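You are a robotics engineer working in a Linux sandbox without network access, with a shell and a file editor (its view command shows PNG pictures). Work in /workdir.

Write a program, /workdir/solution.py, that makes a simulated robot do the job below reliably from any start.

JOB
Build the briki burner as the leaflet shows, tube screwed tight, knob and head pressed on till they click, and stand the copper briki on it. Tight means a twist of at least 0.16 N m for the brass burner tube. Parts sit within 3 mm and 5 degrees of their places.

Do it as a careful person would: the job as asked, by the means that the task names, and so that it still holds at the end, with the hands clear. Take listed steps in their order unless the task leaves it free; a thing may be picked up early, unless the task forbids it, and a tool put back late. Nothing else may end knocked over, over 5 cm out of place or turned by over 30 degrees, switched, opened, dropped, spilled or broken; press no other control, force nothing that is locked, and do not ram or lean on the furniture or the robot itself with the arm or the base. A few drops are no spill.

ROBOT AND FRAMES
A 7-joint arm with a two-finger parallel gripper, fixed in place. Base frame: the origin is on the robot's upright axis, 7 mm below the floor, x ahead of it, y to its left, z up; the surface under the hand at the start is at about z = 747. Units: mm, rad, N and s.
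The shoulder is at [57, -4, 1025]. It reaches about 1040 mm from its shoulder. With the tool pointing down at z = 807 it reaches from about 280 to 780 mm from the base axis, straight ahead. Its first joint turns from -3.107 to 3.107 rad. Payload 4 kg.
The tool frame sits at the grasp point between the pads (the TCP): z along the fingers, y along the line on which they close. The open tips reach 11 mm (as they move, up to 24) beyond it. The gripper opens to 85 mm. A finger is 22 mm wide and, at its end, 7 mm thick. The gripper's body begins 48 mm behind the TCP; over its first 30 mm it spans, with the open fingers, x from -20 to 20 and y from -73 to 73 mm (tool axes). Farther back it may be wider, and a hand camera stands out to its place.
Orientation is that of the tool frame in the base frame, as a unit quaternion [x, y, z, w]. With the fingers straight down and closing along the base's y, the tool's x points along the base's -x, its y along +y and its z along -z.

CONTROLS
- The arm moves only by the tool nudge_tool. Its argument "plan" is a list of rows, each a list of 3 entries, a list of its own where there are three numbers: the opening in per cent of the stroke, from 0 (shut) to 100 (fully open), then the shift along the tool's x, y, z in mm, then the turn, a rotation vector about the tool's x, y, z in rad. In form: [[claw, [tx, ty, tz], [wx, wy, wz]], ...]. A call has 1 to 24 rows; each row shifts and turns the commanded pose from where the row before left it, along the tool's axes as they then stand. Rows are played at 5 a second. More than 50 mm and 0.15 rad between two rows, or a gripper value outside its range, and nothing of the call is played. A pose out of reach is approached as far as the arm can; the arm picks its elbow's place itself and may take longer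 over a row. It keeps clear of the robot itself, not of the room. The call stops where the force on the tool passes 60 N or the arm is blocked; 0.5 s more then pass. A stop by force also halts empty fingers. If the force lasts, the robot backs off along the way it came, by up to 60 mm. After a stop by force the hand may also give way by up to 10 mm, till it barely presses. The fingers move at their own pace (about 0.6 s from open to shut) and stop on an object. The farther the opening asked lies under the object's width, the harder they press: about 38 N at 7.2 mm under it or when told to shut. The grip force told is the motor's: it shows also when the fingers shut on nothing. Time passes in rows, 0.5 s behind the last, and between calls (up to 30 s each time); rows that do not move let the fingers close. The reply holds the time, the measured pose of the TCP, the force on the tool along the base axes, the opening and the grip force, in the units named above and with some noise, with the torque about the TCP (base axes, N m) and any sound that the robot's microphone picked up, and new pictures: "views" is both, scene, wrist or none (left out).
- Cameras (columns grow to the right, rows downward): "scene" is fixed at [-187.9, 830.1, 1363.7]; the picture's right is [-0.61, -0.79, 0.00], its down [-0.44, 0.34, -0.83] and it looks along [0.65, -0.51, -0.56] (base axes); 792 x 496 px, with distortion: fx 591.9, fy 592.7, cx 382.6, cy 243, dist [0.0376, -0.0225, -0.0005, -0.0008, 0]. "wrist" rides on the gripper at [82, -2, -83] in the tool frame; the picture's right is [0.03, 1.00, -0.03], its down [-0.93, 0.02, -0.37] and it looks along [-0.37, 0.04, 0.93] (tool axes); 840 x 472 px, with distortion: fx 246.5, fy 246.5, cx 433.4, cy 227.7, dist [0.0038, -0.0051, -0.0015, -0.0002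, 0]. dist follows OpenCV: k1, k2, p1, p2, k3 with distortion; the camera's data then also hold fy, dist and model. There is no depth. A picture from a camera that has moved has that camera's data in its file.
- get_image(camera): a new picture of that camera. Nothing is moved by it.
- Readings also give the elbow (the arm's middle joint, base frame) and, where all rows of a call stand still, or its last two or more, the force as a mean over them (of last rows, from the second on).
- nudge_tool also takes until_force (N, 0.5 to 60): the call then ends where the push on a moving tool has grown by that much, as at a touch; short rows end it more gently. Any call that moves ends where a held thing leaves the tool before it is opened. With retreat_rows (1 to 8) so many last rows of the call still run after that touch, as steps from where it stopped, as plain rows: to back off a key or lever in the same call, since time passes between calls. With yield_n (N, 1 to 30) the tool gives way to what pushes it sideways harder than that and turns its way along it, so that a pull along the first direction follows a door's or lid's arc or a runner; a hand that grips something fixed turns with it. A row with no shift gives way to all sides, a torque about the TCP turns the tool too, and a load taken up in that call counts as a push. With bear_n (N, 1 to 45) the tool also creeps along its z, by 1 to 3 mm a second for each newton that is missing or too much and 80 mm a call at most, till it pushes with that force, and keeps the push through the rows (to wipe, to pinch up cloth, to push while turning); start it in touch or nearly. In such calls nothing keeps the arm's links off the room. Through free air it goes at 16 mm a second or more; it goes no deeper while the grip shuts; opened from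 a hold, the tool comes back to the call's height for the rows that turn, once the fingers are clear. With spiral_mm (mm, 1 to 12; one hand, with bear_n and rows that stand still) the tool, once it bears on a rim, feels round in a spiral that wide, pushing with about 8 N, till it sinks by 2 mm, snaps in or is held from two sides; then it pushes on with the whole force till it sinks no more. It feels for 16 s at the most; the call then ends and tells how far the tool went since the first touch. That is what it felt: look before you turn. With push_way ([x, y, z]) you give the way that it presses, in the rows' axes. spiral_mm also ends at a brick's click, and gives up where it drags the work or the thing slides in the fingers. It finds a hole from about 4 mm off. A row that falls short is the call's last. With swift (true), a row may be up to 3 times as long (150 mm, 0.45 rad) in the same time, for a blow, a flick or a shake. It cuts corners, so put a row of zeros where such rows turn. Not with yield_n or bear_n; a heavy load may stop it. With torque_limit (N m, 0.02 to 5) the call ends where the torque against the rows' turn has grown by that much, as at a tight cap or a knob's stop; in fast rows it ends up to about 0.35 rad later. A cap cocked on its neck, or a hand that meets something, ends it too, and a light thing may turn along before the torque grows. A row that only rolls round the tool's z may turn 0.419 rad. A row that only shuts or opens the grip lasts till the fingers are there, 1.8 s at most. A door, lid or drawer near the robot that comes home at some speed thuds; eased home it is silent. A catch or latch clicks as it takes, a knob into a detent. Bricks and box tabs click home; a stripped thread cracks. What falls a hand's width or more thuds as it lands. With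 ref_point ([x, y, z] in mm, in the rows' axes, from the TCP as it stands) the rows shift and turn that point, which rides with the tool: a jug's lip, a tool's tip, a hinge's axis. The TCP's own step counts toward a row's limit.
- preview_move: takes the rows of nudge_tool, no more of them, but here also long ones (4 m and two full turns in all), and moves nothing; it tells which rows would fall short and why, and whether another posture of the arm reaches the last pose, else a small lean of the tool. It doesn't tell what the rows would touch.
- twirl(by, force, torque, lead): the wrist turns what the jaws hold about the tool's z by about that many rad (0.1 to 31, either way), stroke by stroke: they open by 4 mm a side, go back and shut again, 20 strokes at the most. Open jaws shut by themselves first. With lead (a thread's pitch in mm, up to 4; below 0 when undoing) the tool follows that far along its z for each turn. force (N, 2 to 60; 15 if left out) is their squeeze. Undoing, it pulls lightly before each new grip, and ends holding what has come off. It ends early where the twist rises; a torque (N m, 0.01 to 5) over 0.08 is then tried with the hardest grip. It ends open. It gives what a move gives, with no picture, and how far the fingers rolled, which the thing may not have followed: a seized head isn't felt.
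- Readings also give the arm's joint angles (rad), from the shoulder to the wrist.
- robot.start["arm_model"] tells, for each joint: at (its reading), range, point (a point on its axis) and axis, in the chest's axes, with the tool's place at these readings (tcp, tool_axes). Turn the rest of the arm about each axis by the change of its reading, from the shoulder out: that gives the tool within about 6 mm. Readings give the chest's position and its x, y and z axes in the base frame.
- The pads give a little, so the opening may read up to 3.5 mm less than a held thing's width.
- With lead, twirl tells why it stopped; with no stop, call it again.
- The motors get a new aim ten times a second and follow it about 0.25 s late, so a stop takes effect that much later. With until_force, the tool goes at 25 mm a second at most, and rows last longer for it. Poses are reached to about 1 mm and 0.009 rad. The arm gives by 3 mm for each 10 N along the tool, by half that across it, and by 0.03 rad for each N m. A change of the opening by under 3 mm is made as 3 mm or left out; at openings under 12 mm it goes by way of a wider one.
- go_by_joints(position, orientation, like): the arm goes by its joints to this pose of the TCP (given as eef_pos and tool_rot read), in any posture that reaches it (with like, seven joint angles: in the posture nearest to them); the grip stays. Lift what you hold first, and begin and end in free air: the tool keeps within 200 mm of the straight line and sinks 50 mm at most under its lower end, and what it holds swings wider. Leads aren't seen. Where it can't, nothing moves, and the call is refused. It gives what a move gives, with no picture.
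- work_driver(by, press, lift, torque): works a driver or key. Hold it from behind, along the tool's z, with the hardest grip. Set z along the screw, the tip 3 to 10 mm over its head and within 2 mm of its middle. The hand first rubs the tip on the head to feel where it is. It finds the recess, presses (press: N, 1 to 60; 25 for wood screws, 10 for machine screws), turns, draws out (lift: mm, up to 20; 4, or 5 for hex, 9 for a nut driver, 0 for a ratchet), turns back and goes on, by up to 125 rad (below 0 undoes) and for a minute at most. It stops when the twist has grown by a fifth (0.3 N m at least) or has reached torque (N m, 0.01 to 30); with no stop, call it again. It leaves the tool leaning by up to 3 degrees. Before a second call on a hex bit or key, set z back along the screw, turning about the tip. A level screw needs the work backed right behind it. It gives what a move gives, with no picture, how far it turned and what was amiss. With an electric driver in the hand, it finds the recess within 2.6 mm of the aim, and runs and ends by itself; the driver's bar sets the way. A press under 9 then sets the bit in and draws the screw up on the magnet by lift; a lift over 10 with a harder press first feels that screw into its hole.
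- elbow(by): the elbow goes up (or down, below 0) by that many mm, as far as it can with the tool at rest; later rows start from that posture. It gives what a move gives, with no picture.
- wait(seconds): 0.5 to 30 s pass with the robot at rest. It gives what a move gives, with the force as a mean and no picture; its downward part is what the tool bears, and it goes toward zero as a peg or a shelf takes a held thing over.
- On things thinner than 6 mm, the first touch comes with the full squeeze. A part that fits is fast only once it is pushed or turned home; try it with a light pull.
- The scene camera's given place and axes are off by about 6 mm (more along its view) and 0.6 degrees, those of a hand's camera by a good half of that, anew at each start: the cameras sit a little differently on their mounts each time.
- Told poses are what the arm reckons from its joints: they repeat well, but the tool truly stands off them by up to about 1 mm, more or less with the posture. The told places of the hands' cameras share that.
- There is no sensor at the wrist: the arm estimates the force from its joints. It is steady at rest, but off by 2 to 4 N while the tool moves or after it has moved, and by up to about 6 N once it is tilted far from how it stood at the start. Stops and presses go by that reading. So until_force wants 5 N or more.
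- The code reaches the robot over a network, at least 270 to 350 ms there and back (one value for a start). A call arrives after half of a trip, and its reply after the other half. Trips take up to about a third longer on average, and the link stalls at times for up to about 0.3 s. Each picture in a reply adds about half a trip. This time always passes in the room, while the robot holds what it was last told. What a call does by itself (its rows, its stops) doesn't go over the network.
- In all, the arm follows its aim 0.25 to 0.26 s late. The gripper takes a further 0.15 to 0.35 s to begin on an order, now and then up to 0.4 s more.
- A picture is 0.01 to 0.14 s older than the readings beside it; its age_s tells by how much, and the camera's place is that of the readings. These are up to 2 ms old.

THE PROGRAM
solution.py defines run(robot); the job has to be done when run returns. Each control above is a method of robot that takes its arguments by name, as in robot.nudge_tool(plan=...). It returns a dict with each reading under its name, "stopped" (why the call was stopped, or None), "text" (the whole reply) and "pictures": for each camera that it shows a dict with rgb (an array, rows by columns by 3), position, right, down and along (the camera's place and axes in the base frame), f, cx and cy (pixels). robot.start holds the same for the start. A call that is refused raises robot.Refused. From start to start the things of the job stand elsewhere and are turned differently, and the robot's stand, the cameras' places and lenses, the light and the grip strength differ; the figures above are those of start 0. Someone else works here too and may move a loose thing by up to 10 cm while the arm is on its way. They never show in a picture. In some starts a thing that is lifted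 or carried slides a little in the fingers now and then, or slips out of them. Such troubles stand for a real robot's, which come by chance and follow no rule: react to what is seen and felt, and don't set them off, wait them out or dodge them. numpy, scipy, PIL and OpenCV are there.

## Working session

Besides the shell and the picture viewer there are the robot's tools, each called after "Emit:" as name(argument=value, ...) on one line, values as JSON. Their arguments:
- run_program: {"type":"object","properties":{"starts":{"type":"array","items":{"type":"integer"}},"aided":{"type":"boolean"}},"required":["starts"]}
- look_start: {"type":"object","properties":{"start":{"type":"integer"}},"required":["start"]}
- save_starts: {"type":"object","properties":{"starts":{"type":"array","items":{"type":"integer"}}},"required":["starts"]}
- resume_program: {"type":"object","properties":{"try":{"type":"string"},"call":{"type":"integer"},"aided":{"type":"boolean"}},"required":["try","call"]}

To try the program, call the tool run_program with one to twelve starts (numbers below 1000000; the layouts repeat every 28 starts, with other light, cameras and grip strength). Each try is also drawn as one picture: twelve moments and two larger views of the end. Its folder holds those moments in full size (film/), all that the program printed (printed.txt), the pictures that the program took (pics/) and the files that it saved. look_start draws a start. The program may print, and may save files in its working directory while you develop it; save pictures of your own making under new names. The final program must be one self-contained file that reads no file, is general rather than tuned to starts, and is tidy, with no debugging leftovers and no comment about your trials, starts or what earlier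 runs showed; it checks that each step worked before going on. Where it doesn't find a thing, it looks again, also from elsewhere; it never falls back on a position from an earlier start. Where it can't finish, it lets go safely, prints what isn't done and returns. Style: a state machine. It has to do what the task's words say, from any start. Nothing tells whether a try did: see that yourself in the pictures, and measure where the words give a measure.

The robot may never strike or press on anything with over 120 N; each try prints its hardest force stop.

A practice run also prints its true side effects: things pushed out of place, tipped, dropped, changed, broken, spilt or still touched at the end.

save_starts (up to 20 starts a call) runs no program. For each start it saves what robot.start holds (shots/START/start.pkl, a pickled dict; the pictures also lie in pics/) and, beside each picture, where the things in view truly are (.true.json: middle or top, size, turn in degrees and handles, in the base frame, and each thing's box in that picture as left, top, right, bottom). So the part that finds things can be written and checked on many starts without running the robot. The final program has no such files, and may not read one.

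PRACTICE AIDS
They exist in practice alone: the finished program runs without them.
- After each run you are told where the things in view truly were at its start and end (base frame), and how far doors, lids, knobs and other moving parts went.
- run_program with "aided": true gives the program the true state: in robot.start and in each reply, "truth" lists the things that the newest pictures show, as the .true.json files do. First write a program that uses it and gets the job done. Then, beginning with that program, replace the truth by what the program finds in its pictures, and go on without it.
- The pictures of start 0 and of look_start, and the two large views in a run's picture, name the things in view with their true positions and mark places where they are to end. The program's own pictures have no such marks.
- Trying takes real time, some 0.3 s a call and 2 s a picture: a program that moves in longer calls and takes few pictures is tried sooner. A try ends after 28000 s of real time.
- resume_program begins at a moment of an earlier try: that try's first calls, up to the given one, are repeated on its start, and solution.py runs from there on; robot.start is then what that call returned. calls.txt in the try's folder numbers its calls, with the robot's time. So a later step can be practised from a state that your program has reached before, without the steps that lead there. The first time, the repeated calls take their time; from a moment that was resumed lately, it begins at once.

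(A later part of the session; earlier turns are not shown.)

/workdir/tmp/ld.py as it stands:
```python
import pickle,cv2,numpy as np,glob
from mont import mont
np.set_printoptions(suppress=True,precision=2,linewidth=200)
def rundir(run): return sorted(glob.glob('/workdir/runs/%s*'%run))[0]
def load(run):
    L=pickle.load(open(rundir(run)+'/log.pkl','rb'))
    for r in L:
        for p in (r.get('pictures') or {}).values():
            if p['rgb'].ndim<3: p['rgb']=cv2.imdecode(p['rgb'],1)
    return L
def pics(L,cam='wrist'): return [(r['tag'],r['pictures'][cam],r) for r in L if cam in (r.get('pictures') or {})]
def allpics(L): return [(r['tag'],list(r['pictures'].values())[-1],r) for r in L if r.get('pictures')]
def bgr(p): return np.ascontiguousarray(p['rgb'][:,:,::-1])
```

```bash
cd /workdir && cat src/d_fit.py src/e_find.py
```

```text
# ---------------------------------------------------------------- pictures

def log_colours(rgb):
    """Red over green, blue over green and brightness, as logarithms."""
    level = np.log(np.maximum(rgb, 0) + 8.0)
    return np.stack([level[..., 0] - level[..., 1], level[..., 2] - level[..., 1], level.mean(-1)], -1)


def ramp(value, none, full):
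    return np.clip((value - none) / (full - none), 0, 1)


# Each paint: how well log colours, taken against the table's, match it; and the way they change into it.
PAINTS = {
    "table": (lambda r, b, v: ramp(abs(r), 0.085, 0.045) * ramp(abs(b), 0.17, 0.09), (0, 0, 0)),
    "slate": (lambda r, b, v: ramp(b - r, 0.1, 0.18) * ramp(b - r, 0.75, 0.6), (0, 0, 0)),
    "blue": (lambda r, b, v: ramp(b - r, 0.3, 0.6), (-0.5, 1, 0)),
    "brass": (lambda r, b, v: ramp(r - b + 0.3 * np.maximum(v, 0), 0.3, 0.65), (1, -0.4, 0.1)),
    "black": (lambda r, b, v: ramp(r, 0.04, 0.1) * ramp(b, -0.2, -0.08) * ramp(v, 0.25, -0.1), (0.5, 0.3, -1)),
    "steel": (lambda r, b, v: ramp(r, 0.02, 0.07) * ramp(b, -0.1, 0) * ramp(v, 0.05, 0.3), (0.7, 0.5, 0.6)),
    "wood": (lambda r, b, v: ramp(r - b, 0.15, 0.3) * ramp(b, -0.6, -0.4) * ramp(v, -0.6, -0.3), (1, -0.3, 0.5)),
    "copper": (lambda r, b, v: ramp(r, 0.07, 0.14) * ramp(v - r, 0.35, 0.05), (1, -0.2, -0.1)),
}


def mean_of(arrays):
    return np.concatenate([[0.0], *arrays]).mean()


def hull(points):
    """Indices of the convex hull of 2D points; the inside lies to the left of its edges."""
    return cv2.convexHull(points.astype(np.float32), returnPoints=False)[:, 0]


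def depth_within(polygon, points):
    """How far points lie inside a convex polygon; below 0 they are outside."""
    edge = np.roll(polygon, -1, 0) - polygon
    inward = unit(np.c_[-edge[:, 1], edge[:, 0]])
    return (points @ inward.T - (polygon * inward).sum(1)).min(-1)


class View:
    """A picture and its camera. mount is the shared correction of the hand camera's given place."""

    FIELD = 1.45

    def __init__(self, picture, mount=None, tool=None, opening=None):
        self.image = cv2.GaussianBlur(picture["rgb"].astype(np.float32), (0, 0), 0.7)
        self.size = np.array(self.image.shape[1::-1])
        self.focal = np.array([picture["f"], picture.get("fy", picture["f"])])
        self.middle = np.array([picture["cx"], picture["cy"]])
        self.distortion = np.array(picture.get("dist", np.zeros(5)), float)
        self.given = Pose(picture["position"], np.column_stack([picture[k] for k in ("right", "down", "along")]))
        self.mount = np.zeros(6) if mount is None else mount
        self.tool = tool
        self.beside_fingers = self.uncovered([tool(solid) for solid in finger_solids(opening)] if tool else [], 3)

    @property
    def camera(self):
        return self.given @ Pose(self.mount[:3], turn(self.mount[3:]))

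    def flat(self, points):
        """Where points fall on the plane one unit before the lens."""
        local = self.camera.inverse()(points)
        return local[..., :2] / np.maximum(local[..., 2:], 1.0)

    def pixels_of(self, flat):
        k1, k2, p1, p2, _ = self.distortion
        x, y = flat[..., 0], flat[..., 1]
        r = np.minimum(x * x + y * y, self.FIELD ** 2)
        gain = 1 + k1 * r + k2 * r * r
        return self.middle + self.focal * np.stack([x * gain + 2 * p1 * x * y + p2 * (r + 2 * x * x),
                                                    y * gain + 2 * p2 * x * y + p1 * (r + 2 * y * y)], -1)

    def project(self, points):
        return self.pixels_of(self.flat(points))

    def uncovered(self, solids, margin):
        """A mask of the pixels that these solids leave free."""
        mask = np.ones(self.image.shape[:2], np.uint8)
        for solid in solids:
            flat = self.flat(solid)
            outline = [self.pixels_of(flat[hull(flat)]).astype(np.int32)]
            cv2.fillPoly(mask, outline, 0)
            cv2.polylines(mask, outline, True, 0, 2 * margin)
        return mask

    def shows(self, points, screens=()):
        """Which points are in the picture and not covered by the fingers or by the screens."""
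        flat = self.flat(points)
        pixels = self.pixels_of(flat)
        inside = (norm(flat) < self.FIELD) & ((pixels > 4) & (pixels < self.size - 5)).all(-1)
        index = np.where(inside[..., None], pixels, 0).astype(int)
        mask = self.beside_fingers & self.uncovered(screens, 3) if len(screens) else self.beside_fingers
        return inside & (mask[index[..., 1], index[..., 0]] > 0)

    def sample(self, pixels, image=None):
        pixels = pixels.astype(np.float32)
        return cv2.remap(self.image if image is None else image, pixels[..., 0], pixels[..., 1],
                         cv2.INTER_LINEAR, borderMode=cv2.BORDER_REPLICATE)

    def table_colour(self):
        colours = log_colours(self.image[::4, ::4]).reshape(-1, 3)
        green = colours[(colours[:, 0] < 0.03) & (colours[:, 0] + colours[:, 1] < -0.15) & (colours[:, 2] > 3.7)]
        return np.median(green if len(green) else colours, 0)

    def colours(self, pixels):
        """The log colours at rows of pixels, taken against the table's."""
        return log_colours(self.sample(pixels)) - self.table_colour

    def painted(self, pixels, paint):
        return PAINTS[paint][0](*np.moveaxis(self.colours(pixels), -1, 0))


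class Edges:
    """Points on the edges of a shape that one view shows, and where the picture has those edges."""

    STEP = 0.25

    def __init__(self, view, shape, pose, screens):
        self.view, self.paint = view, shape.paint
        flats = [view.flat(solid) for solid in shape.at(pose)]
        corners = [hull(flat) for flat in flats]
        loops = [(solid[index], 0, True) for solid, index in zip(shape.solids, corners)]
        if (view.camera.p - pose.p) @ pose.axis > 0:
            loops += [(loop[::-1], sign, False) for loop, sign in shape.marks]
        found = [np.zeros((0, 7))]
        for number, (loop, sign, outline) in enumerate(loops):
            points, normals = self.along(loop, pose)
            keep = np.ones(len(points), bool)
            if outline:
                keep = points[:, 2] > shape.floor
                beyond = view.flat(pose(points)) + normals * 1.5 / view.focal[0]
                for other, (flat, index) in enumerate(zip(flats, corners)):
                    if other != number:
                        keep &= depth_within(flat[index], beyond) < 0
            found.append(np.c_[points, normals, np.tile([sign, outline], (len(points), 1))][keep])
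        found = np.vstack(found)
        self.expected = len(found)
        found = found[view.shows(pose(found[:, :3]), screens)]
        self.points, self.normals, self.signs, self.outline = found[:, :3], found[:, 3:5], found[:, 5:6], found[:, 6:]
        self.pixels = view.project(pose(self.points))

    def along(self, loop, pose):
        """Points about 3 pixels apart along a loop, with their outward normals in the picture."""
        closed = np.vstack([loop, loop[:1]])
        legs = np.diff(self.view.flat(pose(closed)), axis=0) * self.view.focal
        run = np.r_[0, np.cumsum(norm(legs))]
        count = int(np.clip(run[-1] / 3, 8, 160))
        at = (np.arange(count) + 0.5) * run[-1] / count
        leg = np.searchsorted(run, at) - 1
        share = (at - run[leg]) / (run[leg + 1] - run[leg])
        return closed[leg] + share[:, None] * (closed[leg + 1] - closed[leg]), unit(legs[leg][:, ::-1] * [1, -1])

    def strengths(self, reach, by_tone):
        """Offsets along the normals, and how strong an edge of the right kind lies at each."""
        offsets = np.arange(-reach - 0.75, reach + 0.8, self.STEP)
        lines = self.pixels[:, None] + self.normals[:, None] * offsets[:, None]
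        aside = self.normals[:, None, ::-1] * [1, -1]
        rgb = sum(self.view.sample(lines + k * aside) for k in (-1, 0, 1)) / 3
        change = (rgb[:, 6:] - rgb[:, :-6]) / (rgb.mean((1, 2), keepdims=True) + 20)
        strength = np.where(self.signs == 0, norm(change), 1.7 * self.signs * change[..., 0])
        tone = log_colours(rgb) @ PAINTS[self.paint][1]
        inward = tone[:, :-6] - tone[:, 6:]
        return offsets[3:-3], np.where(self.outline, 2 * inward if by_tone else strength * (inward > 0), strength)

    def match(self, slide, reach):
        """Slides the whole pattern to where it fits best, then takes the best edge within reach of each point."""
        offsets, strength = self.strengths(slide + reach, by_tone=slide > 0)
        centre = np.zeros(len(self.points))
        if slide:
            shifts = np.mgrid[-slide:slide + 1, -slide:slide + 1].reshape(2, -1).T
            shifts = shifts[norm(shifts) <= slide]
            index = np.rint((self.normals @ shifts.T - offsets[0]) / self.STEP).astype(int)
            score = np.take_along_axis(np.tanh(strength / 0.4), index, 1).mean(0)
            centre = self.normals @ shifts[np.argmax(score * (1 - 0.15 * norm(shifts) / slide))]
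        strength = np.where(abs(offsets - centre[:, None]) <= reach, strength, 0)
        peak = strength.max(1, keepdims=True)
        near_peak = abs(offsets - offsets[strength.argmax(1)][:, None]) <= 1
        weight = np.maximum(strength - 0.75 * peak, 1e-9) * near_peak
        self.offsets = (weight * offsets).sum(1) / weight.sum(1)
        self.seen = peak[:, 0] > 0.06

    def beside(self, offset, paint):
        """How well the picture matches a paint so many pixels outside the outline."""
        return self.view.painted((self.pixels + offset * self.normals)[None], paint)[0][self.outline[:, 0] > 0]

    def misses(self, pose):
        """How many pixels each seen edge lies from where the pose puts it."""
        moved = self.view.project(pose(self.points)) - self.pixels
        return ((moved * self.normals).sum(1) - self.offsets)[self.seen]


class Fit:
    """Fits a shape to views. place turns parameters into a pose; spread tells how far each may stray from 0.

    quality is the share of the visible edge points that the pictures bear out,
    count is their number, and shown their share of all edge points.
    """

    def __init__(self, views, shape, place, spread, slide=10, screens=lambda pose: ()):
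        spread = np.array(spread, float)
        values = np.zeros(len(spread))
        for slide, reach in ((slide, 4), (slide // 2, 3), (0, 2), (0, 1.5)):
            edges = self.edges(views, shape, place(values * spread), screens, slide, reach)
            if edges:
                values = self.solve(edges, place, values, spread, reach / 3)
        self.values = values * spread
        self.pose = place(self.values)
        edges = self.edges(views, shape, self.pose, screens, 0, 3.5)
        self.count = sum(len(e.points) for e in edges)
        self.shown = self.count / max(1, sum(e.expected for e in edges))
        self.quality = sum((e.seen & (abs(e.offsets) < 1.1)).sum() for e in edges) / max(self.count, 12)
        self.inside = mean_of(e.beside(-2.5, shape.paint) for e in edges)
        self.outside = mean_of(e.beside(5, "table") for e in edges)

    @staticmethod
    def edges(views, shape, pose, screens, slide, reach):
        edges = [Edges(view, shape, pose, screens(pose)) for view in views]
        edges = [e for e in edges if len(e.points) >= 6]
        for e in edges:
            e.match(slide, reach)
        return edges

    @staticmethod
    def solve(edges, place, values, spread, softness):
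        def residuals(values):
            pose = place(values * spread)
            miss = np.concatenate([e.misses(pose) for e in edges]) / softness
            return np.r_[np.sign(miss) * np.sqrt(np.log1p(miss ** 2)), values]

        return least_squares(residuals, values, method="lm", max_nfev=15 * (len(values) + 1)).x


# ---------------------------------------------------------------- finding things

def level(pose):
    """Parameters for a fit: a shift, then a turn about the upright."""
    return lambda values: Pose(pose.p + values[:3], about_z(values[3]) @ pose.R)


def paint_share(views, points, paint):
    """How well the views that show them match a paint at rows of points."""
    total = weight = 0
    for view in views:
        shown = view.shows(points)
        total = total + shown * view.painted(view.project(points), paint)
        weight = weight + shown
    return total / (weight + 0.1)


def grid(centre, reach, step):
    offsets = np.arange(-reach, reach + step / 2, step)
    return centre + offsets[:, None, None] * X + offsets[None, :, None] * Y


def blobs(views, paint, centre, reach, radius, count):
    """The places round centre, at its height, where a patch of a paint stands out best."""
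    step = float(np.clip(radius / 4, 3, 8))
    points = grid(centre, reach + 2 * radius, step)
    share = paint_share(views, points, paint)
    table = paint_share(views, points, "table")
    inner, outer = 0.5 * radius / step, 1.2 * radius / step
    score = ((ndimage.gaussian_filter(share, inner) - 0.8 * ndimage.gaussian_filter(share, outer))
             * ramp(ndimage.gaussian_filter(table, outer), 0.05, 0.4))
    peaks = ((score == ndimage.maximum_filter(score, 2 * int(radius / step) + 1)) & (score > 0.08)
             & (norm(points - centre) < reach))
    return points[peaks][np.argsort(-score[peaks])[:count]]


def nearest_views(views, point, count=3):
    showing = [view for view in views if view.shows(point + ring(15, 0, 6)).all()]
    return sorted(showing, key=lambda view: norm(view.camera.p - point))[:count]


def best_overlap(views, shape, rest, spot, radius, yaws):
    """The pose near a spot in which a resting shape is best covered by its paint."""
    probes = rest(shape.probes)
    middle = probes.mean(0) * [1, 1, 0]
    places = grid(spot, 0.6 * radius, 0.15 * radius).reshape(-1, 3)
    turned = np.array([(probes - middle) @ about_z(yaw).T for yaw in yaws])
    points = (places[:, None, None] + turned).reshape(-1, len(probes), 3)
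    score = paint_share(views, points, shape.paint).mean(1).reshape(len(places), len(yaws))
    place, yaw = np.unravel_index(np.argmax(score - 0.02 * norm(places - spot)[:, None] / radius), score.shape)
    return Pose(places[place], about_z(yaws[yaw])) @ (rest + -middle)


def search(views, shape, rest, centre, reach, is_round, count=5, slide=6, rise=0.0):
    """Fits of a shape resting on the table within reach of centre, which lies on the table."""
    probes = rest(shape.probes)
    radius = np.sqrt(ConvexHull(probes[:, :2]).volume / np.pi) + 1
    height = np.percentile(probes[:, 2], 60) * Z
    fits = []
    for spot in blobs(views, shape.paint, centre + height, reach, radius, count):
        near = nearest_views(views, spot)
        if not near:
            continue
        halves = [[0.0]] if is_round else np.arange(0, TAU, TAU / 36).reshape(2, -1)
        for yaws in halves:
            guess = best_overlap(near, shape, rest, spot - height, radius, yaws)
            fits.append(Fit(near, shape, level(guess), (10, 10, rise, 0 if is_round else 0.3), slide))
    return fits


def face_tank(views, pose, scale):
    """Turns a tank's pose so that its sockets and its stem are where the views have them."""
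    yaws = np.arange(0, TAU, TAU / 240)
    rims = np.vstack([socket(oblong(16.7, 10.4, SOCKET_TOP)) for socket in SOCKETS])
    holes = np.vstack([socket(oblong(6, 1, SOCKET_TOP)) for socket in SOCKETS])
    score = 0
    for points, weights in ((rims, (1, -1, 1)), (holes, (0, 0, -1)), (STEM + ring(4, 1, 6), (1, -1, 0))):
        turned = np.array([Pose(pose.p, about_z(yaw))(scale * points) for yaw in yaws])
        for view in views:
            values = view.colours(view.project(turned)) @ weights
            score = score + ((values - np.median(values)) * view.shows(turned)).mean(1)
    return Pose(pose.p, about_z(yaws[np.argmax(score)]))


def calibrate(views, guess, scale, rise):
    """Finds the tank's pose and scale, and corrects the hand camera's mount, from views all round the tank.

    rise tells how far off the guess may be in height.
    """
    body, sockets = SHAPES["tank"].scaled(scale), SHAPES["sockets"].scaled(scale)
    disc = Shape(body.solids[:1], body.paint, floor=body.floor)
    edges, poses = [], []
    for view in views:
        pose = face_tank([view], Fit([view], disc, level(guess), (20, 20, 20, 0), slide=14).pose, scale)
        fit = Fit([view], sockets, level(pose), (10, 10, 10, 0.1), slide=4)
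        if fit.quality > 0.6 and fit.shown > 0.5:
            edges += Fit.edges([view], sockets, fit.pose, lambda pose: (), 0, 1.5)
            poses.append(fit.pose)
    if len(edges) < 3:
        raise Setback("the tank's sockets were not made out")
    mount, start = views[0].mount, Pose(guess.p, poses[0].R)

    def place(values):
        mount[:] = values[5:]
        return Pose(start.p + values[:3], about_z(values[3]) @ start.R * (1 + values[4]))

    spread = np.array([30, 30, rise, 0.3, 0.1, 4, 4, 4, 0.006, 0.006, 0.006])
    values = np.zeros(len(spread))
    for softness in (10, 2, 0.5):
        values = Fit.solve(edges, place, values, spread, softness)
    edges = Fit.edges([e.view for e in edges], sockets, place(values * spread), lambda pose: (), 0, 2.5)
    values = Fit.solve(edges, place, values, spread, 0.5) * spread
    pose = place(values)
    agreement = [(abs(e.misses(pose)) < 1).sum() / len(e.points) for e in edges]
    dbg('calib', len(edges), np.array(agreement), mount[:3], mount[3:] * 1000, pose.p, scale * (1 + values[4]))
    if min(agreement) < 0.5:
        mount[:] = 0
        raise Setback("the views of the tank do not agree")
    return Pose(pose.p, about_z(pose.yaw)), scale * (1 + values[4])


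def filled(mask):
    """The convex hull of a mask."""
    whole = np.zeros(mask.shape, np.uint8)
    if mask.any():
        cv2.fillConvexPoly(whole, cv2.convexHull(cv2.findNonZero(mask.astype(np.uint8))), 1)
    return whole > 0


def largest(mask):
    labels, _ = ndimage.label(mask)
    return mask & (labels == np.argmax(np.bincount(labels.ravel(), mask.ravel())))


class Clutter:
    """Heights of everything on the work table and its neighbour that is no part of the job."""

    CELL, TALL = 5.0, 300.0
    GLASS_RADIUS, GLASS_HEIGHT = 38.5, 92.0

    def __init__(self, views, centre, known):
        self.cells = grid(centre, 750, self.CELL)
        pixels = [view.project(self.cells) for view in views]
        shown = [view.shows(self.cells) for view in views]
        green, slate = ([ndimage.binary_opening(seen & (view.painted(at, paint) > 0.5))
                        for view, at, seen in zip(views, pixels, shown)] for paint in ("table", "slate"))
        self.table = filled(largest(np.any(green, 0)))
        neighbour = filled(largest(np.any(slate, 0) & ~self.table))
        bare = [g & self.table | b & neighbour for g, b in zip(green, slate)]
        open_to_view = np.any([view.shows(self.cells, known) for view in views], 0)
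        taken = open_to_view & ~np.any(bare, 0)
        limit = self.easel_heights(taken)
        taken = ndimage.binary_opening(taken & (self.table | neighbour), np.ones((4, 4)))
        self.heights = taken * np.minimum(self.carved(views, bare), limit)
        for glass in self.glasses(views, centre, known):
            under = norm((self.cells - glass)[..., :2]) < self.GLASS_RADIUS + 4
            if (open_to_view & (self.table | neighbour))[under].mean() > 0.7:
                self.heights[under] = np.maximum(self.heights[under], self.GLASS_HEIGHT + 4)
        lowest = ndimage.minimum_filter(self.heights, 3)
        walls = [self.cells[(lowest <= z) & (self.heights > z)] + z * Z for z in np.arange(0, self.TALL, 10)]
        self.tree = cKDTree(np.vstack([*walls, (self.cells + self.heights[..., None] * Z)[self.heights > 0]]))

    def easel_heights(self, taken):
        """A bound on the heights: what is as wide as a leaflet's easel slopes up away from the robot."""
        wide = ndimage.distance_transform_edt(ndimage.distance_transform_edt(taken) < 16) < 24
        index = np.indices(taken.shape)
        outward = np.moveaxis(unit(self.cells[..., :2]), -1, 0)
        behind = np.cumprod([ndimage.map_coordinates(taken, index - k * outward, order=0) for k in range(32)], 0)
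        return np.where(wide, 40 + 1.7 * self.CELL * behind.sum(0), self.TALL)

    def carved(self, views, bare):
        """For each cell, the least height at which some view sees bare table behind it."""
        heights = np.full(self.table.shape, self.TALL)
        for view, mask in zip(views, bare):
            eye = view.camera.p - self.cells[0, 0]
            for z in np.arange(20, min(self.TALL, 0.8 * eye[2]), 10):
                gain = eye[2] / (eye[2] - z)
                behind = ndimage.affine_transform(mask, np.eye(2) * gain, eye[:2] / self.CELL * (1 - gain), order=0)
                heights[behind] = np.minimum(heights[behind], z + 10)
        return heights

    def glasses(self, views, centre, known):
        """Drinking glasses hide no table; they are found by edges that run round at the height of their rims."""
        points = grid(centre + self.GLASS_HEIGHT * Z, 600, 2.0)
        offsets = grid(np.zeros(3), 44, 2.0)
        rim = 1.0 * (abs(norm(offsets) - self.GLASS_RADIUS) < 3)
        across = rim * np.exp(2j * np.arctan2(offsets[..., 1], offsets[..., 0]))
        total = weight = 0
        for view in views:
            red = np.log(view.sample(view.project(points))[..., 0] + 8)
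            slope = np.gradient(red, axis=0) + 1j * np.gradient(red, axis=1)
            shown = view.shows(points, known) * np.exp(-(norm(points - view.camera.p) / 450) ** 2)
            total = total + shown * slope ** 2 / (abs(slope) ** 2 + 0.012 ** 2)
            weight = weight + shown
        score = ((cv2.filter2D(total.real, -1, across.real) + cv2.filter2D(total.imag, -1, across.imag))
                 / (cv2.filter2D(weight, -1, rim) + 0.2 * rim.sum()))
        return points[(score == ndimage.maximum_filter(score, 31)) & (score > 0.38)]

    def on_table(self, point, margin):
        index = np.rint((point + ring(margin, 0, 8) - self.cells[0, 0])[:, :2] / self.CELL).astype(int)
        return self.table[tuple(np.clip(index, 0, len(self.table) - 1).T)].all()
```

```bash
cd /workdir && cat src/f_bench.py src/g_grasp.py src/h_hand.py
```

```text
# ---------------------------------------------------------------- what is known of the bench

SUPPORTS = ["support 1", "support 2", "support 3"]
ROUND = ("knob", "tube", "shield", "head")


def kind_of(name):
    return name.split()[0]


def belief(fit):
    return fit.quality * fit.inside * fit.outside


class Bench:
    """The table's height, the scale of the set, and where each thing is: on the table or on another thing."""

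    def __init__(self):
        self.centre = np.array([550.0, 330.0, 742.0])
        self.mount = np.zeros(6)
        self.places = {}
        self.clutter = None
        self.rescale(0.95)

    @property
    def table(self):
        return self.centre[2]

    def rescale(self, scale):
        self.scale = scale
        self.shapes = {kind: shape.scaled(scale) for kind, shape in SHAPES.items()}

    def sized(self, pose):
        return Pose(self.scale * pose.p, pose.R)

    def shape(self, name):
        return self.shapes[kind_of(name)]

    def below(self, point):
        return np.array([point[0], point[1], self.table])

    def pose(self, name):
        carrier, pose = self.places[name]
        return self.pose(carrier) @ pose if carrier else pose

    def put(self, name, pose, carrier=None):
        self.places[name] = carrier, self.pose(carrier).inverse() @ pose if carrier else pose

    def riders(self, carrier):
        return [name for name, place in self.places.items() if place[0] == carrier]

    def solids(self, names):
        return [solid for name in names for solid in self.shape(name).at(self.pose(name))]

    def middle(self, name):
        return self.pose(name)(self.shape(name).probes.mean(0))

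    def slots(self):
        """The poses in which a support can stand in the block: for each slot, both ways round."""
        return [[self.pose("block") @ self.sized(Pose([0, k * SLOT_PITCH, SLOT_FLOOR], about_z(yaw) @ about_y(SLOT_LEAN)))
                 for yaw in (0, np.pi)] for k in (-1, 0, 1)]

    def spot_tank(self, views, centre, reach, rise):
        body = self.shapes["tank"]
        fits = search(views, Shape(body.solids[:1], body.paint, floor=body.floor), UPRIGHT, centre, reach, True, rise=rise)
        best = max(fits, key=belief, default=None)
        dbg('spot tank', best and (best.pose.p, belief(best)))
        return Pose(self.below(best.pose.p)) if best and belief(best) > 0.1 else None

    def spot(self, name, views, centre, reach):
        """Searches views for a thing resting on the table; tells whether it is there."""
        kind, shape = kind_of(name), self.shape(name)
        fits = []
        for rest in RESTS[kind]:
            is_round = kind in ROUND and abs(rest.axis[2]) > 0.99
            fits += search(views, shape, self.sized(rest), self.below(centre), reach, is_round, 8 if reach > 200 else 4)
        fits = [fit for fit in fits if not (kind == "head" and self.is_pierced(views, fit.pose))]
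        best = max(fits, key=belief, default=None)
        dbg('spot', name, [(f.pose.p.round(1).tolist(), round(float(belief(f)), 2)) for f in sorted(fits, key=belief)[::-1][:2]])
        if best is None or belief(best) < 0.25 or best.shown < 0.6:
            return False
        self.put(name, best.pose)
        return True

    def is_pierced(self, views, pose):
        """Whether a round brass thing is dark in the middle, as a nut is."""
        top = pose.p + 18 * self.scale * Z
        dips = [np.median(view.colours(view.project(top + ring(8, 0, 12))[None])[..., 2])
                - view.colours(view.project(grid(top, 3, 1)))[..., 2].min() for view in nearest_views(views, top)]
        return bool(dips) and np.mean(dips) > 0.5

    def spot_supports(self, views):
        """Finds which slots of the block hold a support, and which way round."""
        shape = self.shapes["support"].above(self.scale * (BLOCK_TOP - SLOT_FLOOR + 6))
        fits = [max((Fit(nearest_views(views, pose(shape.probes.mean(0))), shape, level(pose), (2, 2, 1, 0.05), 4)
                     for pose in ways), key=lambda fit: fit.quality * fit.inside) for ways in self.slots()]
        dbg('supports', ['%.2f %.2f' % (f.quality, f.inside) for f in fits])
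        return [fit.pose for fit in fits if fit.quality * fit.inside > 0.3]


class Room:
    """Tells how near the robot comes to the things on the bench."""

    AMPLE = 30.0

    def __init__(self, bench, kinematics, without=()):
        self.table, self.kinematics = bench.table, kinematics
        skins = [bench.pose(name)(bench.shape(name).skin) for name in bench.places if name not in without]
        self.trees = [(cKDTree(np.vstack(skins)), 0.0)] if skins else []
        if bench.clutter:
            self.trees.append((bench.clutter.tree, 6.0))

    def gap(self, points, radii=0.0):
        bound = np.max(radii) + self.AMPLE + 6
        return min([self.AMPLE] + [(tree.query(points, distance_upper_bound=bound)[0] - radii).min() - doubt
                                   for tree, doubt in self.trees])

    def clearance(self, pose, opening):
        """The least gap round the hand and forearm; below 0 if they touch the table."""
        q = self.kinematics.postures(pose)[0]
        balls = hand_balls(round(opening))
        points = np.vstack([pose(balls[:, :3]), np.linspace(*self.kinematics.chain(q)[:2], 8)])
        radii = np.r_[balls[:, 3], np.full(8, 55)]
        if (points[:, 2] - radii).min() < self.table + 0.5:
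            return -1.0
        return min(self.gap(points[pick], radii[pick]) for pick in (radii < 10, radii >= 10))

    def hardship(self, poses, opening):
        """A cost for taking the hand through poses; infinite if it can't be done."""
        slack = min(self.kinematics.slack(pose) for pose in poses)
        clearance = self.AMPLE
        for pose in poses:
            if slack < 0 or clearance < 2:
                break
            clearance = min(clearance, self.clearance(pose, opening))
        if slack < 0 or clearance < 2:
            return np.inf
        roll = abs(self.kinematics.solve(poses[0])[6])
        return 2 * max(0, 0.35 - slack) + 5 / clearance - 5 / self.AMPLE + 0.05 * roll


# ---------------------------------------------------------------- grasps

class Grasp:
    """The pads' middle line runs through point along R's z, and the tips reach up to depth beyond it.

    point and R are in the frame of a part that stands at pose; the tips keep above the height floor.
    """

    def __init__(self, pose, floor, point, R, width, depth, least, play=18.0, cost=0.0):
        self.width, self.opening = width, min(STROKE, width + play)
        self.slant = np.arccos(np.clip(-R[2, 2], -1, 1))
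        down = -(pose.R @ R)[2]
        lowest = pose(point)[2] - 11 * abs(down[0]) - (self.opening / 2 + 7.5) * abs(down[1])
        reach = min(depth, (lowest - floor) / max(down[2], 0.1))
        self.is_sound = reach >= least and down[2] > 0.5 and abs(down[1]) < 0.3
        self.tool = Pose(point + R[:, 2] * (reach - tip_reach(width)), R)
        self.cost = cost + 0.3 * self.slant + 1.5 * abs(down[1]) + 0.7 * np.arccos(min(down[2], 1))


def grasps_of(kind, pose, scale, table):
    """The ways to take a part that stands at pose, the best first."""
    def turned(yaws, slants):
        return [fingers_down(yaw) @ about_y(slant) for yaw in np.radians(yaws) for slant in np.radians(slants)]

    all_round, any_slant, s = np.arange(0, 360, 15), np.arange(-180, 180, 7.5), scale
    if kind == "support":
        found = [Grasp(pose, table + 1.5, s * np.array([-2, 0, 84]), R, SUPPORT_THICKNESS * s, 14, 8)
                 for R in turned((0, 180), any_slant)]
        found += [Grasp(pose, table + 1.5, s * np.array([-14.75, 0, 91]), R, 42.2 * s, 9, 0, 14, 1.5)
                  for R in turned((90, 270), any_slant)]
    elif kind == "briki":
        found = [Grasp(pose, table + 3, s * 77 * Z, R, 2 * BRIKI_RIM * s, 14, 8, 20, 0.5 * abs(R[1, 1]))
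                 for R in turned(all_round, any_slant)]
    else:
        height, width, depth, least = {"knob": (12 * s, 27 * s, 7, 0), "head": (15.5 * s, 35.8 * s, 7, 3),
                                       "shield": (11 * s, 80.6 * s, 8, 0),
                                       "tube": (16 * s + 15.5, 21.2 * s, 9, -2)}[kind]
        yaws = all_round if abs(pose.axis[2]) > 0.9 else np.add.outer((0, 180), np.arange(-16, 17, 4)).ravel()
        found = [Grasp(pose, table + 1.5, height * Z, R, width, depth, least) for R in turned(yaws, any_slant)]
    return sorted((grasp for grasp in found if grasp.is_sound), key=lambda grasp: grasp.cost)


def cheapest(options, hardship):
    """The option, of (cost, option) pairs in rising order, with the least cost plus hardship."""
    least, best = np.inf, None
    for cost, option in options:
        if cost >= least:
            break
        total = cost + hardship(option)
        if total < least:
            least, best = total, option
    return least, best


# ---------------------------------------------------------------- going about and looking

def aimed(target, yaw, slant, distance):
    """The tool's pose that has the hand camera looking at target."""
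    R = fingers_down(yaw) @ about_y(slant)
    return Pose(target - R @ (CAMERA_IN_TOOL + distance * about_y(-0.3)[:, 2]), R)


class Hand:
    """Takes the hand about the bench clear of everything, and keeps the bench's places up to date."""

    SURVEY = ((38, 520), (10, 520), (12, 720), (36, 720), (60, 720), (66, 520))

    def __init__(self, robot, bench):
        self.robot, self.bench = robot, bench
        self.arm = Arm(robot)
        self.kinematics = self.arm.kinematics
        self.load = None
        self.hold = None

    def room(self, *without):
        return Room(self.bench, self.kinematics, (*without, self.load))

    def carried(self):
        return self.arm.pose @ self.hold

    def screens(self):
        return self.bench.shape(self.load).at(self.carried()) if self.load else []

    def look(self):
        picture = self.robot.get_image(camera="wrist")["pictures"]["wrist"]
        return View(picture, self.bench.mount, self.arm.pose, self.arm.width)

    def travel(self, goal):
        """Goes to the goal: straight if it is near, else up, across by the joints, and down."""
        arm, kinematics, room = self.arm, self.kinematics, self.room()
        load = self.hold(self.bench.shape(self.load).skin[::4]) if self.load else np.zeros((1, 3))

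        def is_clear(poses, margin):
            return all(min(room.clearance(pose, arm.width), room.gap(pose(load)),
                           pose(load)[:, 2].min() - room.table) > margin for pose in poses)

        def nearest_first(postures):
            return sorted(postures, key=lambda q: abs(q - arm.joints).sum())

        here = arm.aim
        twist = turn_of(here.R.T @ goal.R)
        line = [Pose(here.p + t * (goal.p - here.p), here.R @ turn(t * twist)) for t in np.linspace(0.1, 1, 10)]
        posture = nearest_first(kinematics.postures(goal))[0]
        if (norm(twist) < 0.4 and abs(posture - arm.joints).max() < 0.7 and kinematics.leeway(posture) >= 0
                and is_clear(line, 10)):
            arm.move(goal)
            return
        for height in min(here.p[2], goal.p[2]) + np.arange(0, 400, 20):
            start, end = (kinematics.raised(pose, max(0, height - pose.p[2])) for pose in (here, goal))
            first = nearest_first(kinematics.postures(start))[0]
            last = min(kinematics.postures(end), key=lambda q: abs(q - kinematics.solve(goal)).sum())
            way = np.linspace(first, last, int(abs((last - first) * [6, 6, 3, 4, 3, 3, 1]).max() / 0.15) + 2)
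            if kinematics.leeway(last) > -0.1 and is_clear((kinematics.chain(q)[2] for q in way), 18):
                if norm(start.p - here.p) > 2:
                    arm.move(start)
                for q in kinematics.legs(arm.joints, last)[:-1]:
                    arm.swing(kinematics.chain(q)[2], q)
                arm.swing(end, last)
                if norm(goal.p - end.p) > 2:
                    arm.move(goal)
                return
        raise Setback("there is no clear way for the hand")

    def viewpoint(self, target, distance, turn_by=0.0, slant=0.3):
        """A free pose that looks at target about as asked."""
        room, yaw = self.room(), self.kinematics.outward(target) + turn_by
        changes = sorted(itertools.product((0, 0.4, -0.4, 0.8, -0.8), (0, 0.15, -0.15, 0.3, -0.3), (0, 40, 80, 160)),
                         key=lambda change: abs(np.array(change)) @ [1, 2, 0.01])
        for more_yaw, more_slant, farther in changes:
            pose = self.kinematics.raised(aimed(target, yaw + more_yaw, slant + more_slant, distance + farther), 0)
            if self.kinematics.slack(pose) >= 0 and room.clearance(pose, self.arm.width) > 22:
                return pose
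        raise Setback("there is no free place to look from")

    def look_at(self, target, distance, turn_by=0.0, slant=0.3):
        self.travel(self.viewpoint(target, distance, turn_by, slant))
        return self.look()

    def survey(self, offset=0):
        """Views of the whole bench from high above it."""
        arm, views = self.arm, []
        rise = self.bench.table + 330 - arm.pose.p[2]
        if rise > 10:
            arm.move(self.kinematics.raised(arm.pose, rise))
        for angle, radius in self.SURVEY:
            yaw = np.radians(angle + offset)
            target = self.bench.below(self.kinematics.shoulder + radius * heading(yaw))
            pose = aimed(target, yaw, 0.3 if radius < 600 else 0.45, 440)
            arm.swing(pose, self.kinematics.solve(pose))
            views.append(self.look())
        return views

    def find(self, name):
        """Looks for a thing round its last place, then from other sides, then all over the bench."""
        bench = self.bench
        for distance, turn_by in ((260, 0.0), (330, 1.2), (330, -1.2)):
            centre = bench.middle(name)
            views = [self.look_at(centre, distance, turn_by)]
            if bench.spot(name, views, centre, 160):
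                return views
        views = self.survey()
        if bench.spot(name, views, bench.centre, 520):
            return views
        raise Setback(f"the {name} was not found")

    def sight_tank(self, view):
        """Measures the tank where it was last seen; tells whether it is there."""
        bench = self.bench
        screens = self.screens() + bench.solids(name for name in bench.riders("tank") if name != self.load)
        fit = Fit([view], bench.shapes["sockets"], level(bench.pose("tank")), (3, 3, 0.1, 0.01), 5, lambda pose: screens)
        dbg('tank', fit.values, 'q %.2f n %d shown %.2f' % (fit.quality, fit.count, fit.shown))
        if fit.quality < 0.7 or fit.count < 20:
            return False
        bench.put("tank", Pose(bench.below(fit.pose.p), fit.pose.R))
        return True

    def find_tank(self):
        bench = self.bench
        for distance, turn_by in ((270, 0.0), (270, 1.2), (330, -1.2), (400, 0.0)):
            last = bench.pose("tank")
            view = self.look_at(last.p + 70 * Z, distance + (60 if self.load else 0), turn_by)
            if self.sight_tank(view):
                return
            found = bench.spot_tank([view], last.p, 200, 0.5)
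            for pose in (face_tank([view], found, bench.scale), Pose(found.p, last.R)) if found else ():
                bench.put("tank", pose)
                if self.sight_tank(view):
                    return
        raise Setback("the tank was not found")
```

```bash
cd /workdir && cat src/i_job.py dev/hook.py tmp/o.sh tmp/dv.py tmp/lay.py
```

```text
# ---------------------------------------------------------------- the job

STEPS = ["knob", "tube", "shield", "head", *SUPPORTS, "briki"]

# Where each part's foot ends up in the tank's frame, and how much higher it first meets its seat.
SEATS = {"knob": (Pose(STEM), STEM_TOP - STEM[2]),
         "tube": (Pose(BOSS_TOP * Z), STUD_TOP - BOSS_TOP),
         "shield": (Pose((BOSS_TOP + TUBE_SHOULDER) * Z), TUBE_LENGTH - TUBE_SHOULDER),
         "head": (Pose((BOSS_TOP + TUBE_SHOULDER + 2.8) * Z), TUBE_LENGTH - TUBE_SHOULDER - 2.8),
         "support": (Pose(50 * Z), SOCKET_TOP - 50),
         "briki": (Pose((50 + SUPPORT_LENGTH) * Z, SOCKETS[0].R), 0.0)}


class Target:
    """A pose for a part, how high above it the part meets its seat, and the thing that it will stand on."""

    def __init__(self, pose, entry=0.0, carrier=None):
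        self.pose, self.entry, self.carrier = pose, entry, carrier


class Job:
    """The state machine. Each state is a method that returns the next state."""

    def __init__(self, robot):
        self.bench = Bench()
        self.hand = Hand(robot, self.bench)
        self.arm, self.kinematics = self.hand.arm, self.hand.kinematics
        self.todo = list(STEPS)
        self.setbacks = 0
        self.grasp = self.targets = self.target = None

    def run(self):
        state = self.survey
        while state:
            dbg('STATE', state.__name__, self.todo[:1])
            try:
                state = state()
            except Setback as setback:
                print(f"{self.part}: {setback}")
                self.setbacks += 1
                state = self.recover if self.setbacks < 4 else None

    @property
    def part(self):
        return self.todo[0]

    @property
    def kind(self):
        return kind_of(self.part)

    # ------------------------------------------------------------ choosing

    def seats(self):
        """(cost, target) for the poses in which the part is in its place on the burner."""
        bench, tank = self.bench, self.bench.pose("tank")
        seat, entry = SEATS[self.kind]
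        if self.kind == "support":
            taken = [bench.pose(name).p for name in bench.riders("tank") if name != self.part]
            poses = [tank @ bench.sized(socket @ seat) for socket in SOCKETS]
            options = [(0, pose) for pose in poses if all(norm(pose.p - p) > 10 for p in taken)]
        else:
            yaws = sorted(np.radians(np.arange(-180, 180, 15)), key=abs)
            weight = 2.0 if self.kind == "briki" else 0.0
            options = [(weight * np.sqrt(abs(yaw)), tank @ bench.sized(seat) @ Pose(R=about_z(yaw))) for yaw in yaws]
        return [(cost, Target(pose, bench.scale * entry, "tank")) for cost, pose in options]

    def free_spots(self, near):
        bench, room = self.bench, self.hand.room(self.part)
        spots = [bench.below(self.kinematics.shoulder + radius * heading(angle))
                 for radius in range(420, 640, 30) for angle in np.radians(np.arange(5, 70, 3))]
        gaps = [(room.gap([spot + 25 * Z], 50), spot) for spot in spots if bench.clutter.on_table(spot, 50)]
        options = sorted(((norm(spot - near) / 400 + (room.AMPLE - gap) / 50, spot)
                          for gap, spot in gaps if gap > 0), key=lambda option: option[0])
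        apart = []
        for cost, spot in options:
            if all(norm(spot - other) > 55 for _, other in apart):
                apart.append((cost, spot))
        return apart[:8]

    def stands(self):
        """(cost, target) for standing the part upright, to be taken anew."""
        return [(cost, Target(Pose(spot, about_z(yaw)))) for cost, spot in self.free_spots(self.bench.middle(self.part))
                for yaw in np.radians(np.arange(0, 360, 20))]

    def beds(self):
        """(cost, target) for laying the part down with its top end towards the robot's side."""
        rest = self.bench.sized(next(rest for rest in RESTS[self.kind] if abs(rest.axis[2]) < 0.5))
        rest = rest + -rest(self.bench.shape(self.part).probes.mean(0)) * [1, 1, 0]
        return [(cost, Target(Pose(spot, about_z(self.kinematics.outward(spot) + yaw)) @ rest))
                for cost, spot in self.free_spots(self.bench.middle(self.part)) for yaw in (1.9, -1.9, 2.4, -2.4)]

    def best_target(self, targets, hold, width, room):
        def hardship(target):
            tool = target.pose @ hold.inverse()
            return room.hardship([tool, tool + (target.entry + 25) * Z], min(STROKE, width + 6))

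        return cheapest(targets, hardship)

    def best_grasp(self, targets, greatest_slant):
        bench, room = self.bench, self.hand.room(self.part)
        pose, shape = bench.pose(self.part), bench.shape(self.part)
        onward = {}

        def hardship(grasp):
            tool = pose @ grasp.tool
            cost = room.hardship([tool, tool + 45 * Z], grasp.opening)
            if cost == np.inf:
                return cost
            balls = hand_balls(round(grasp.opening))
            if (shape.distance(grasp.tool(balls[:, :3])) - balls[:, 3]).min() < 0.5:
                return np.inf
            alike = tuple(grasp.tool.R[2].round(2)) if self.kind in ROUND else grasp
            if alike not in onward:
                onward[alike] = self.best_target(targets, grasp.tool.inverse(), grasp.width, room)[0]
            return cost + onward[alike]

        grasps = grasps_of(self.kind, pose, bench.scale, bench.table)
        cost, grasp = cheapest([(grasp.cost, grasp) for grasp in grasps if grasp.slant <= greatest_slant], hardship)
        dbg('grasp', cost, grasp and (grasp.slant, self.kinematics.solve(pose @ grasp.tool)))
        return grasp

    # ------------------------------------------------------------ states

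    def survey(self):
        bench, hand = self.bench, self.hand
        self.overview = hand.survey()
        tank = bench.spot_tank(self.overview, bench.centre, 520, 20)
        if tank is None:
            raise Setback("the tank was not found")
        bench.put("tank", tank)
        bench.clutter = Clutter(self.overview, bench.centre, [])
        return self.measure

    def measure(self):
        """Looks at the tank from all round and touches the table, for the scale, the camera's mount and the height."""
        bench, hand, arm = self.bench, self.hand, self.arm
        tank = bench.pose("tank")
        top, aside = tank.p + 70 * Z, heading(self.kinematics.outward(tank.p) + TAU / 4)
        views = [hand.look_at(top + shift * aside, distance, turn_by, slant) for shift, distance, turn_by, slant
                 in ((0, 270, 0, 0.3), (80, 190, 0, 0.5), (0, 190, 2, 0), (-80, 180, 0, 0), (0, 190, -2, 0))]
        tank, scale = calibrate(views, tank, bench.scale, 30)
        bench.centre[2] = tank.p[2]
        arm.grip(0)
        room = hand.room()
        options = [(cost, Pose(spot + tip_reach(0) * Z, fingers_down(self.kinematics.outward(spot) + yaw)))
                   for cost, spot in self.free_spots(tank.p) for yaw in (0, -1.2, 1.2, -2.4, 2.4)]
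        touch = cheapest(options, lambda pose: room.hardship([pose + 4 * Z], 0))[1]
        if touch is None:
            raise Setback("no bare table was found")
        hand.travel(touch + 20 * Z)
        if not arm.feel(touch + -12 * Z, 6) or abs(arm.pose.p[2] - touch.p[2]) > 7:
            raise Setback("the table was not felt where it was seen")
        bench.centre[2] = arm.pose.p[2] - tip_reach(0)
        arm.move(touch + 40 * Z)
        tank, scale = calibrate(views, Pose(bench.below(tank.p)), scale, 0)
        bench.rescale(scale)
        bench.put("tank", tank)
        return self.take_stock

    def take_stock(self):
        bench, views = self.bench, self.overview
        for name in ("block", "briki", *ROUND):
            if not bench.spot(name, views, bench.centre, 520):
                raise Setback(f"the {name} was not found")
        for name, pose in zip(SUPPORTS, bench.spot_supports(views)):
            bench.put(name, pose, "block")
        bench.clutter = Clutter(views, bench.centre, bench.solids(bench.places))
        return self.choose

    def recover(self):
        bench, hand, arm = self.bench, self.hand, self.arm
        if hand.load and arm.width < self.grasp.width / 2:
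            bench.put(hand.load, Pose(bench.below(hand.carried().p)))
            hand.load = None
        arm.move(self.kinematics.raised(arm.pose, 40), 10)
        return self.carry if hand.load else self.find

    def find(self):
        self.hand.find(self.bench.places[self.part][0] or self.part)
        return self.choose

    def choose(self):
        ways = [(self.seats, 0.01 if self.kind == "tube" else 0.7), (self.stands, 1.2), (self.beds, np.pi)]
        for self.targets, greatest_slant in ways:
            self.grasp = self.best_grasp(self.targets(), greatest_slant)
            if self.grasp:
                return self.approach
        raise Setback("there is no way to take it")

    def approach(self):
        bench, hand, arm = self.bench, self.hand, self.arm
        carrier, shape = bench.places[self.part][0], bench.shape(self.part)
        if carrier == "block":
            shape = shape.above(bench.scale * (BLOCK_TOP - SLOT_FLOOR + 6))
        arm.grip(self.grasp.opening)
        views = []
        for rise in (110, 45):
            pose = bench.pose(self.part)
            above = self.kinematics.raised(pose @ self.grasp.tool, rise)
            arm.move(above) if views else hand.travel(above)
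            views.append(hand.look())
            fit = Fit(views[-1:], shape, level(pose), (4, 4, 0, 0 if self.kind in ROUND and pose.tilt < 0.1 else 0.05), 8)
            dbg('approach', fit.pose.p, fit.values, 'q %.2f in %.2f shown %.2f' % (fit.quality, fit.inside, fit.shown))
            if fit.quality * fit.inside < 0.2:
                return self.find
            bench.put(self.part, fit.pose, carrier)
        return self.pick

    def pick(self):
        bench, hand, arm = self.bench, self.hand, self.arm
        pose = bench.pose(self.part)
        tool = pose @ self.grasp.tool
        arm.move(tool + 35 * Z)
        if arm.feel(tool, 10):
            raise Setback("the fingers met something on the way down")
        arm.grip(0)
        if abs(arm.width - self.grasp.width) > 4.5:
            raise Setback("the fingers did not close on it")
        hold = arm.pose.inverse() @ pose
        hand.load, hand.hold = self.part, hold + -hold(self.grasp.tool.p)[1] * Y
        self.inhand()
        arm.move(tool + 45 * Z, 10)
        self.inhand()
        return self.carry

    def inhand(self):
        v = self.hand.look()
        f = Fit([v], self.bench.shape(self.part), lambda x: self.arm.pose @ Pose([x[0], x[3], x[1]], about_y(x[2])) @ self.hand.hold, (3, 3, .05, .5), slide=5)
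        dbg('inhand', f.values, 'q %.2f n %d' % (f.quality, f.count), 'w', self.arm.width, self.grasp.width)
        dbg_truth(self)
        return v

    def carry(self):
        hand, arm = self.hand, self.arm
        self.target = self.best_target(self.targets(), hand.hold, arm.width, hand.room())[1]
        if self.target is None:
            raise Setback("there is no way to put it down")
        for rise in (90, 25) if self.target.carrier else (25,):
            above = self.kinematics.raised(self.target.pose @ hand.hold.inverse(), self.target.entry + rise)
            hand.travel(above) if rise == 90 or not self.target.carrier else arm.move(above)
            view = self.inhand()
            if self.target.carrier == "tank":
                before = self.bench.pose("tank")
                if not hand.sight_tank(view) and rise == 90:
                    hand.find_tank()
                    return self.carry
                self.target.pose = self.bench.pose("tank") @ before.inverse() @ self.target.pose
        return self.seat

    def height(self):
        dbg('height %.1f' % (self.hand.carried().p[2] - self.target.pose.p[2]), 'entry %.1f' % self.target.entry)
        dbg_truth(self)
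        return self.hand.carried().p[2] - self.target.pose.p[2]

    def seat(self):
        hand, arm, target = self.hand, self.arm, self.target
        tool = target.pose @ hand.hold.inverse()
        arm.move(tool + (target.entry + 4) * Z)
        arm.heard = []
        arm.feel(tool + -8 * Z)
        self.height()
        if not target.carrier:
            return self.release
        if self.kind in ("knob", "head"):
            for force in (15, 25, 35, 45):
                if "snap" in arm.heard:
                    break
                arm.bear(force)
                self.height()
        elif self.kind == "tube":
            arm.bear(10)
            self.height()
            self.inhand()
            for _ in range(3):
                arm.call("twirl", by=20, force=20, torque=0.25, lead=1.5)
                self.height()
                dbg({k: v for k, v in arm.reply.items() if k not in ("truth", "text")})
                if arm.reply["stopped"]:
                    break
            return self.release
        elif self.height() > 5:
            arm.bear(12, spiral_mm=3)
            self.height()
        arm.bear(1.5)
        self.inhand()
        return self.release

    def release(self):
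        bench, hand, arm = self.bench, self.hand, self.arm
        arm.grip(self.grasp.width + 7)
        bench.put(self.part, self.target.pose, self.target.carrier)
        hand.load = None
        arm.move(self.kinematics.raised(arm.pose, 50), 12)
        view = hand.look()
        if self.target.carrier != "tank":
            return self.choose
        hand.sight_tank(view)
        self.todo.pop(0)
        return self.choose if self.todo else None


def run(robot):
    Job(robot).run()

# ---- dev hook
import pickle as _pk, builtins as _b, traceback as _tb
np.set_printoptions(suppress=True,precision=2,linewidth=200)
_out=None;_log=[]
def dbg(*a):
    if _out: _b.print(*a,file=_out,flush=True)
def print(*a):
    dbg('PRINT',*a)
class _Spy:
    def __init__(s,r): s._r=r; s.start=r.start; s.Refused=r.Refused; s.n=0; s.np=0; s.last=r.start; _log.append(r.start|{'tag':'start'})
    def __getattr__(s,name):
        f=getattr(s._r,name)
        def g(**k):
            import sys
            fr=sys._getframe(1);st=[]
            while fr and len(st)<8: st.append(fr.f_code.co_name); fr=fr.f_back
            tag='<'.join([x for x in st if x not in('call','play','run','<module>','_run_code','_run_module_as_main')][:3])
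            try: r=f(**k)
            except s.Refused as e: dbg('  REFUSED',name,e); raise
            if 'time' in r:
                s.last=r; s.n+=1
                dbg('  #%d %s %s t%.0f'%(s.n,tag,{a:b for a,b in k.items() if a not in('plan','push_way','position','orientation','like')} or '',r['time']),r['eef_pos'],'F',r['force'],'w',r['grip_width'],'q3 %.2f'%r['joint angles'][2])
                for l in r['text'].split('\n'):
                    if not l.startswith(('time','eef_pos','tool_rot','force','wrist_torque','grip_','joint','elbow','chest','pictures','mean force')): dbg('      |',l[:230])
            if r.get('pictures'): s.np+=1
            _log.append(s.last|{'pictures':{}}|r|{'tag':tag,'args':k,'name':name})
            return r
        return g
_run=run
def run(robot):
    global _out
    _out=open('out.txt','w')
    try: _run(_Spy(robot))
    except Exception: dbg(_tb.format_exc()); raise
    finally:
        for r in _log:
            r['pictures']={c:p|{'rgb':cv2.imencode('.png',p['rgb'])[1]} for c,p in (r.get('pictures') or {}).items()}
        _pk.dump(_log,open('log.pkl','wb'))
def dbg_truth(job):
    """true middle of the carried part against the believed one, in the tool frame"""
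    T=[t for t in (_log[-1].get('truth') or []) if t['name'].split()[-1]==job.kind]
    if not T or not job.hand.load: return
    c=np.vstack(job.bench.shape(job.part).solids);P=job.hand.carried();c=P((c.max(0)+c.min(0))/2)
    t=min(T,key=lambda t:norm(c-t['centre']));dbg('   TRUE-believed(tool)',(t['centre']-c)@job.arm.pose.R,'tilt',t['tilt'],'vs %.0f'%np.degrees(P.tilt),'yaw',t['yaw'])
#!/bin/sh
# o.sh RUN [from-pattern] [to-pattern]
f=$(ls -d /workdir/runs/$1* | head -1)/out.txt
sed -n "/${2:-.}/,/${3:-ZZZZ}/p" $f | sed 's/np.float64//g; s/array//g' | tr -s ' ' | cut -c1-${W:-170}
from ld import *
import glob as _g,json,time
for f in sorted(_g.glob('/workdir/src/*.py')): exec(compile(open(f).read(),f,'exec'))
def dbg(*a): print(*a)
def mkview(p,r,mount,wrist=True):
    if not wrist: return View(p)
    return View(p,mount,Pose(r['eef_pos'],Rotation.from_quat(r['tool_rot']).as_matrix()),r['grip_width'])
def canvas(v,g=.75): return np.ascontiguousarray((255*(np.clip(v.image,0,255)/255)**g).astype(np.uint8)[:,:,::-1])
def draw(v,items,zoom=None,size=400,screens=()):
    """items: (shape,pose)"""
    E=[Edges(v,s,p,screens) for s,p in items];im=canvas(v)
    px=np.vstack([e.pixels for e in E])
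    if len(px)==0: return cv2.resize(im,(size,size))
    c=(px.max(0)+px.min(0))/2;z=zoom or size/(np.ptp(px,axis=0).max()+24)
    M=np.array([[z,0,size/2-z*c[0]],[0,z,size/2-z*c[1]]]);im=cv2.warpAffine(im,M,(size,size),flags=cv2.INTER_CUBIC)
    for u in px: cv2.circle(im,tuple(np.rint((M[:,:2]@u+M[:,2])*8).astype(int).tolist()),8,(255,0,255),-1,cv2.LINE_AA,3)
    return im
def truth(L):
    T={}
    for r in L:
        for t in r.get('truth',[]) or []:
            l=T.setdefault(t['name'].split()[-1],[])
            if all(np.linalg.norm(np.subtract(t['centre'],o['centre']))>5 for o in l): l.append(t)
    return T
def true_poses(T,tz=None):
    s=T['tank'][0]['size'][0]/150;tz=tz or T['tank'][0]['foot_top_z'][0];out=[]
    for k in ('tank','knob','head','shield','tube','block','briki','support'):
        for t in T.get(k,[]):
            y=np.radians(t['yaw']);R=about_z(y-(np.pi/2 if k=='tank' else 0))@about_y({'tube':np.radians(98.3),'support':SLOT_LEAN}.get(k,0))
            c=np.vstack(SHAPES[k].solids)*s;c=(c.max(0)+c.min(0))/2;p=np.array(t['centre'])-R@c
            if k not in('tube','support'): p[2]=tz
            out.append((k,Pose(p,R)))
    return out,s
import json,glob,numpy as np
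def layout(n):
    T={}
    for f in glob.glob('/workdir/shots/%d/pics/*.true.json'%n)+glob.glob('/workdir/shots/%d/*.true.json'%n):
        j=json.load(open(f));j=j if isinstance(j,list) else j.get('things',j)
        for t in j:
            l=T.setdefault(t['name'].split()[-1],[])
            if all(np.linalg.norm(np.subtract(t['centre'],o['centre']))>5 for o in l): l.append(t)
    return T
if __name__=='__main__':
  for n in range(28):
    T=layout(n);r=lambda t:np.hypot(t['centre'][0]-60,t['centre'][1]);rel=lambda t:(t['yaw']-np.degrees(np.arctan2(t['centre'][1],t['centre'][0]-60))+180)%360-180
    print(n,' '.join('%s %.0f'%(k[:2],r(T[k][0])) for k in('tank','knob','head','shield','briki') if k in T),'sup',[(round(r(t)),round(rel(t))) for t in T.get('support',[])][::2],'brel',round(rel(T['briki'][0])))
```

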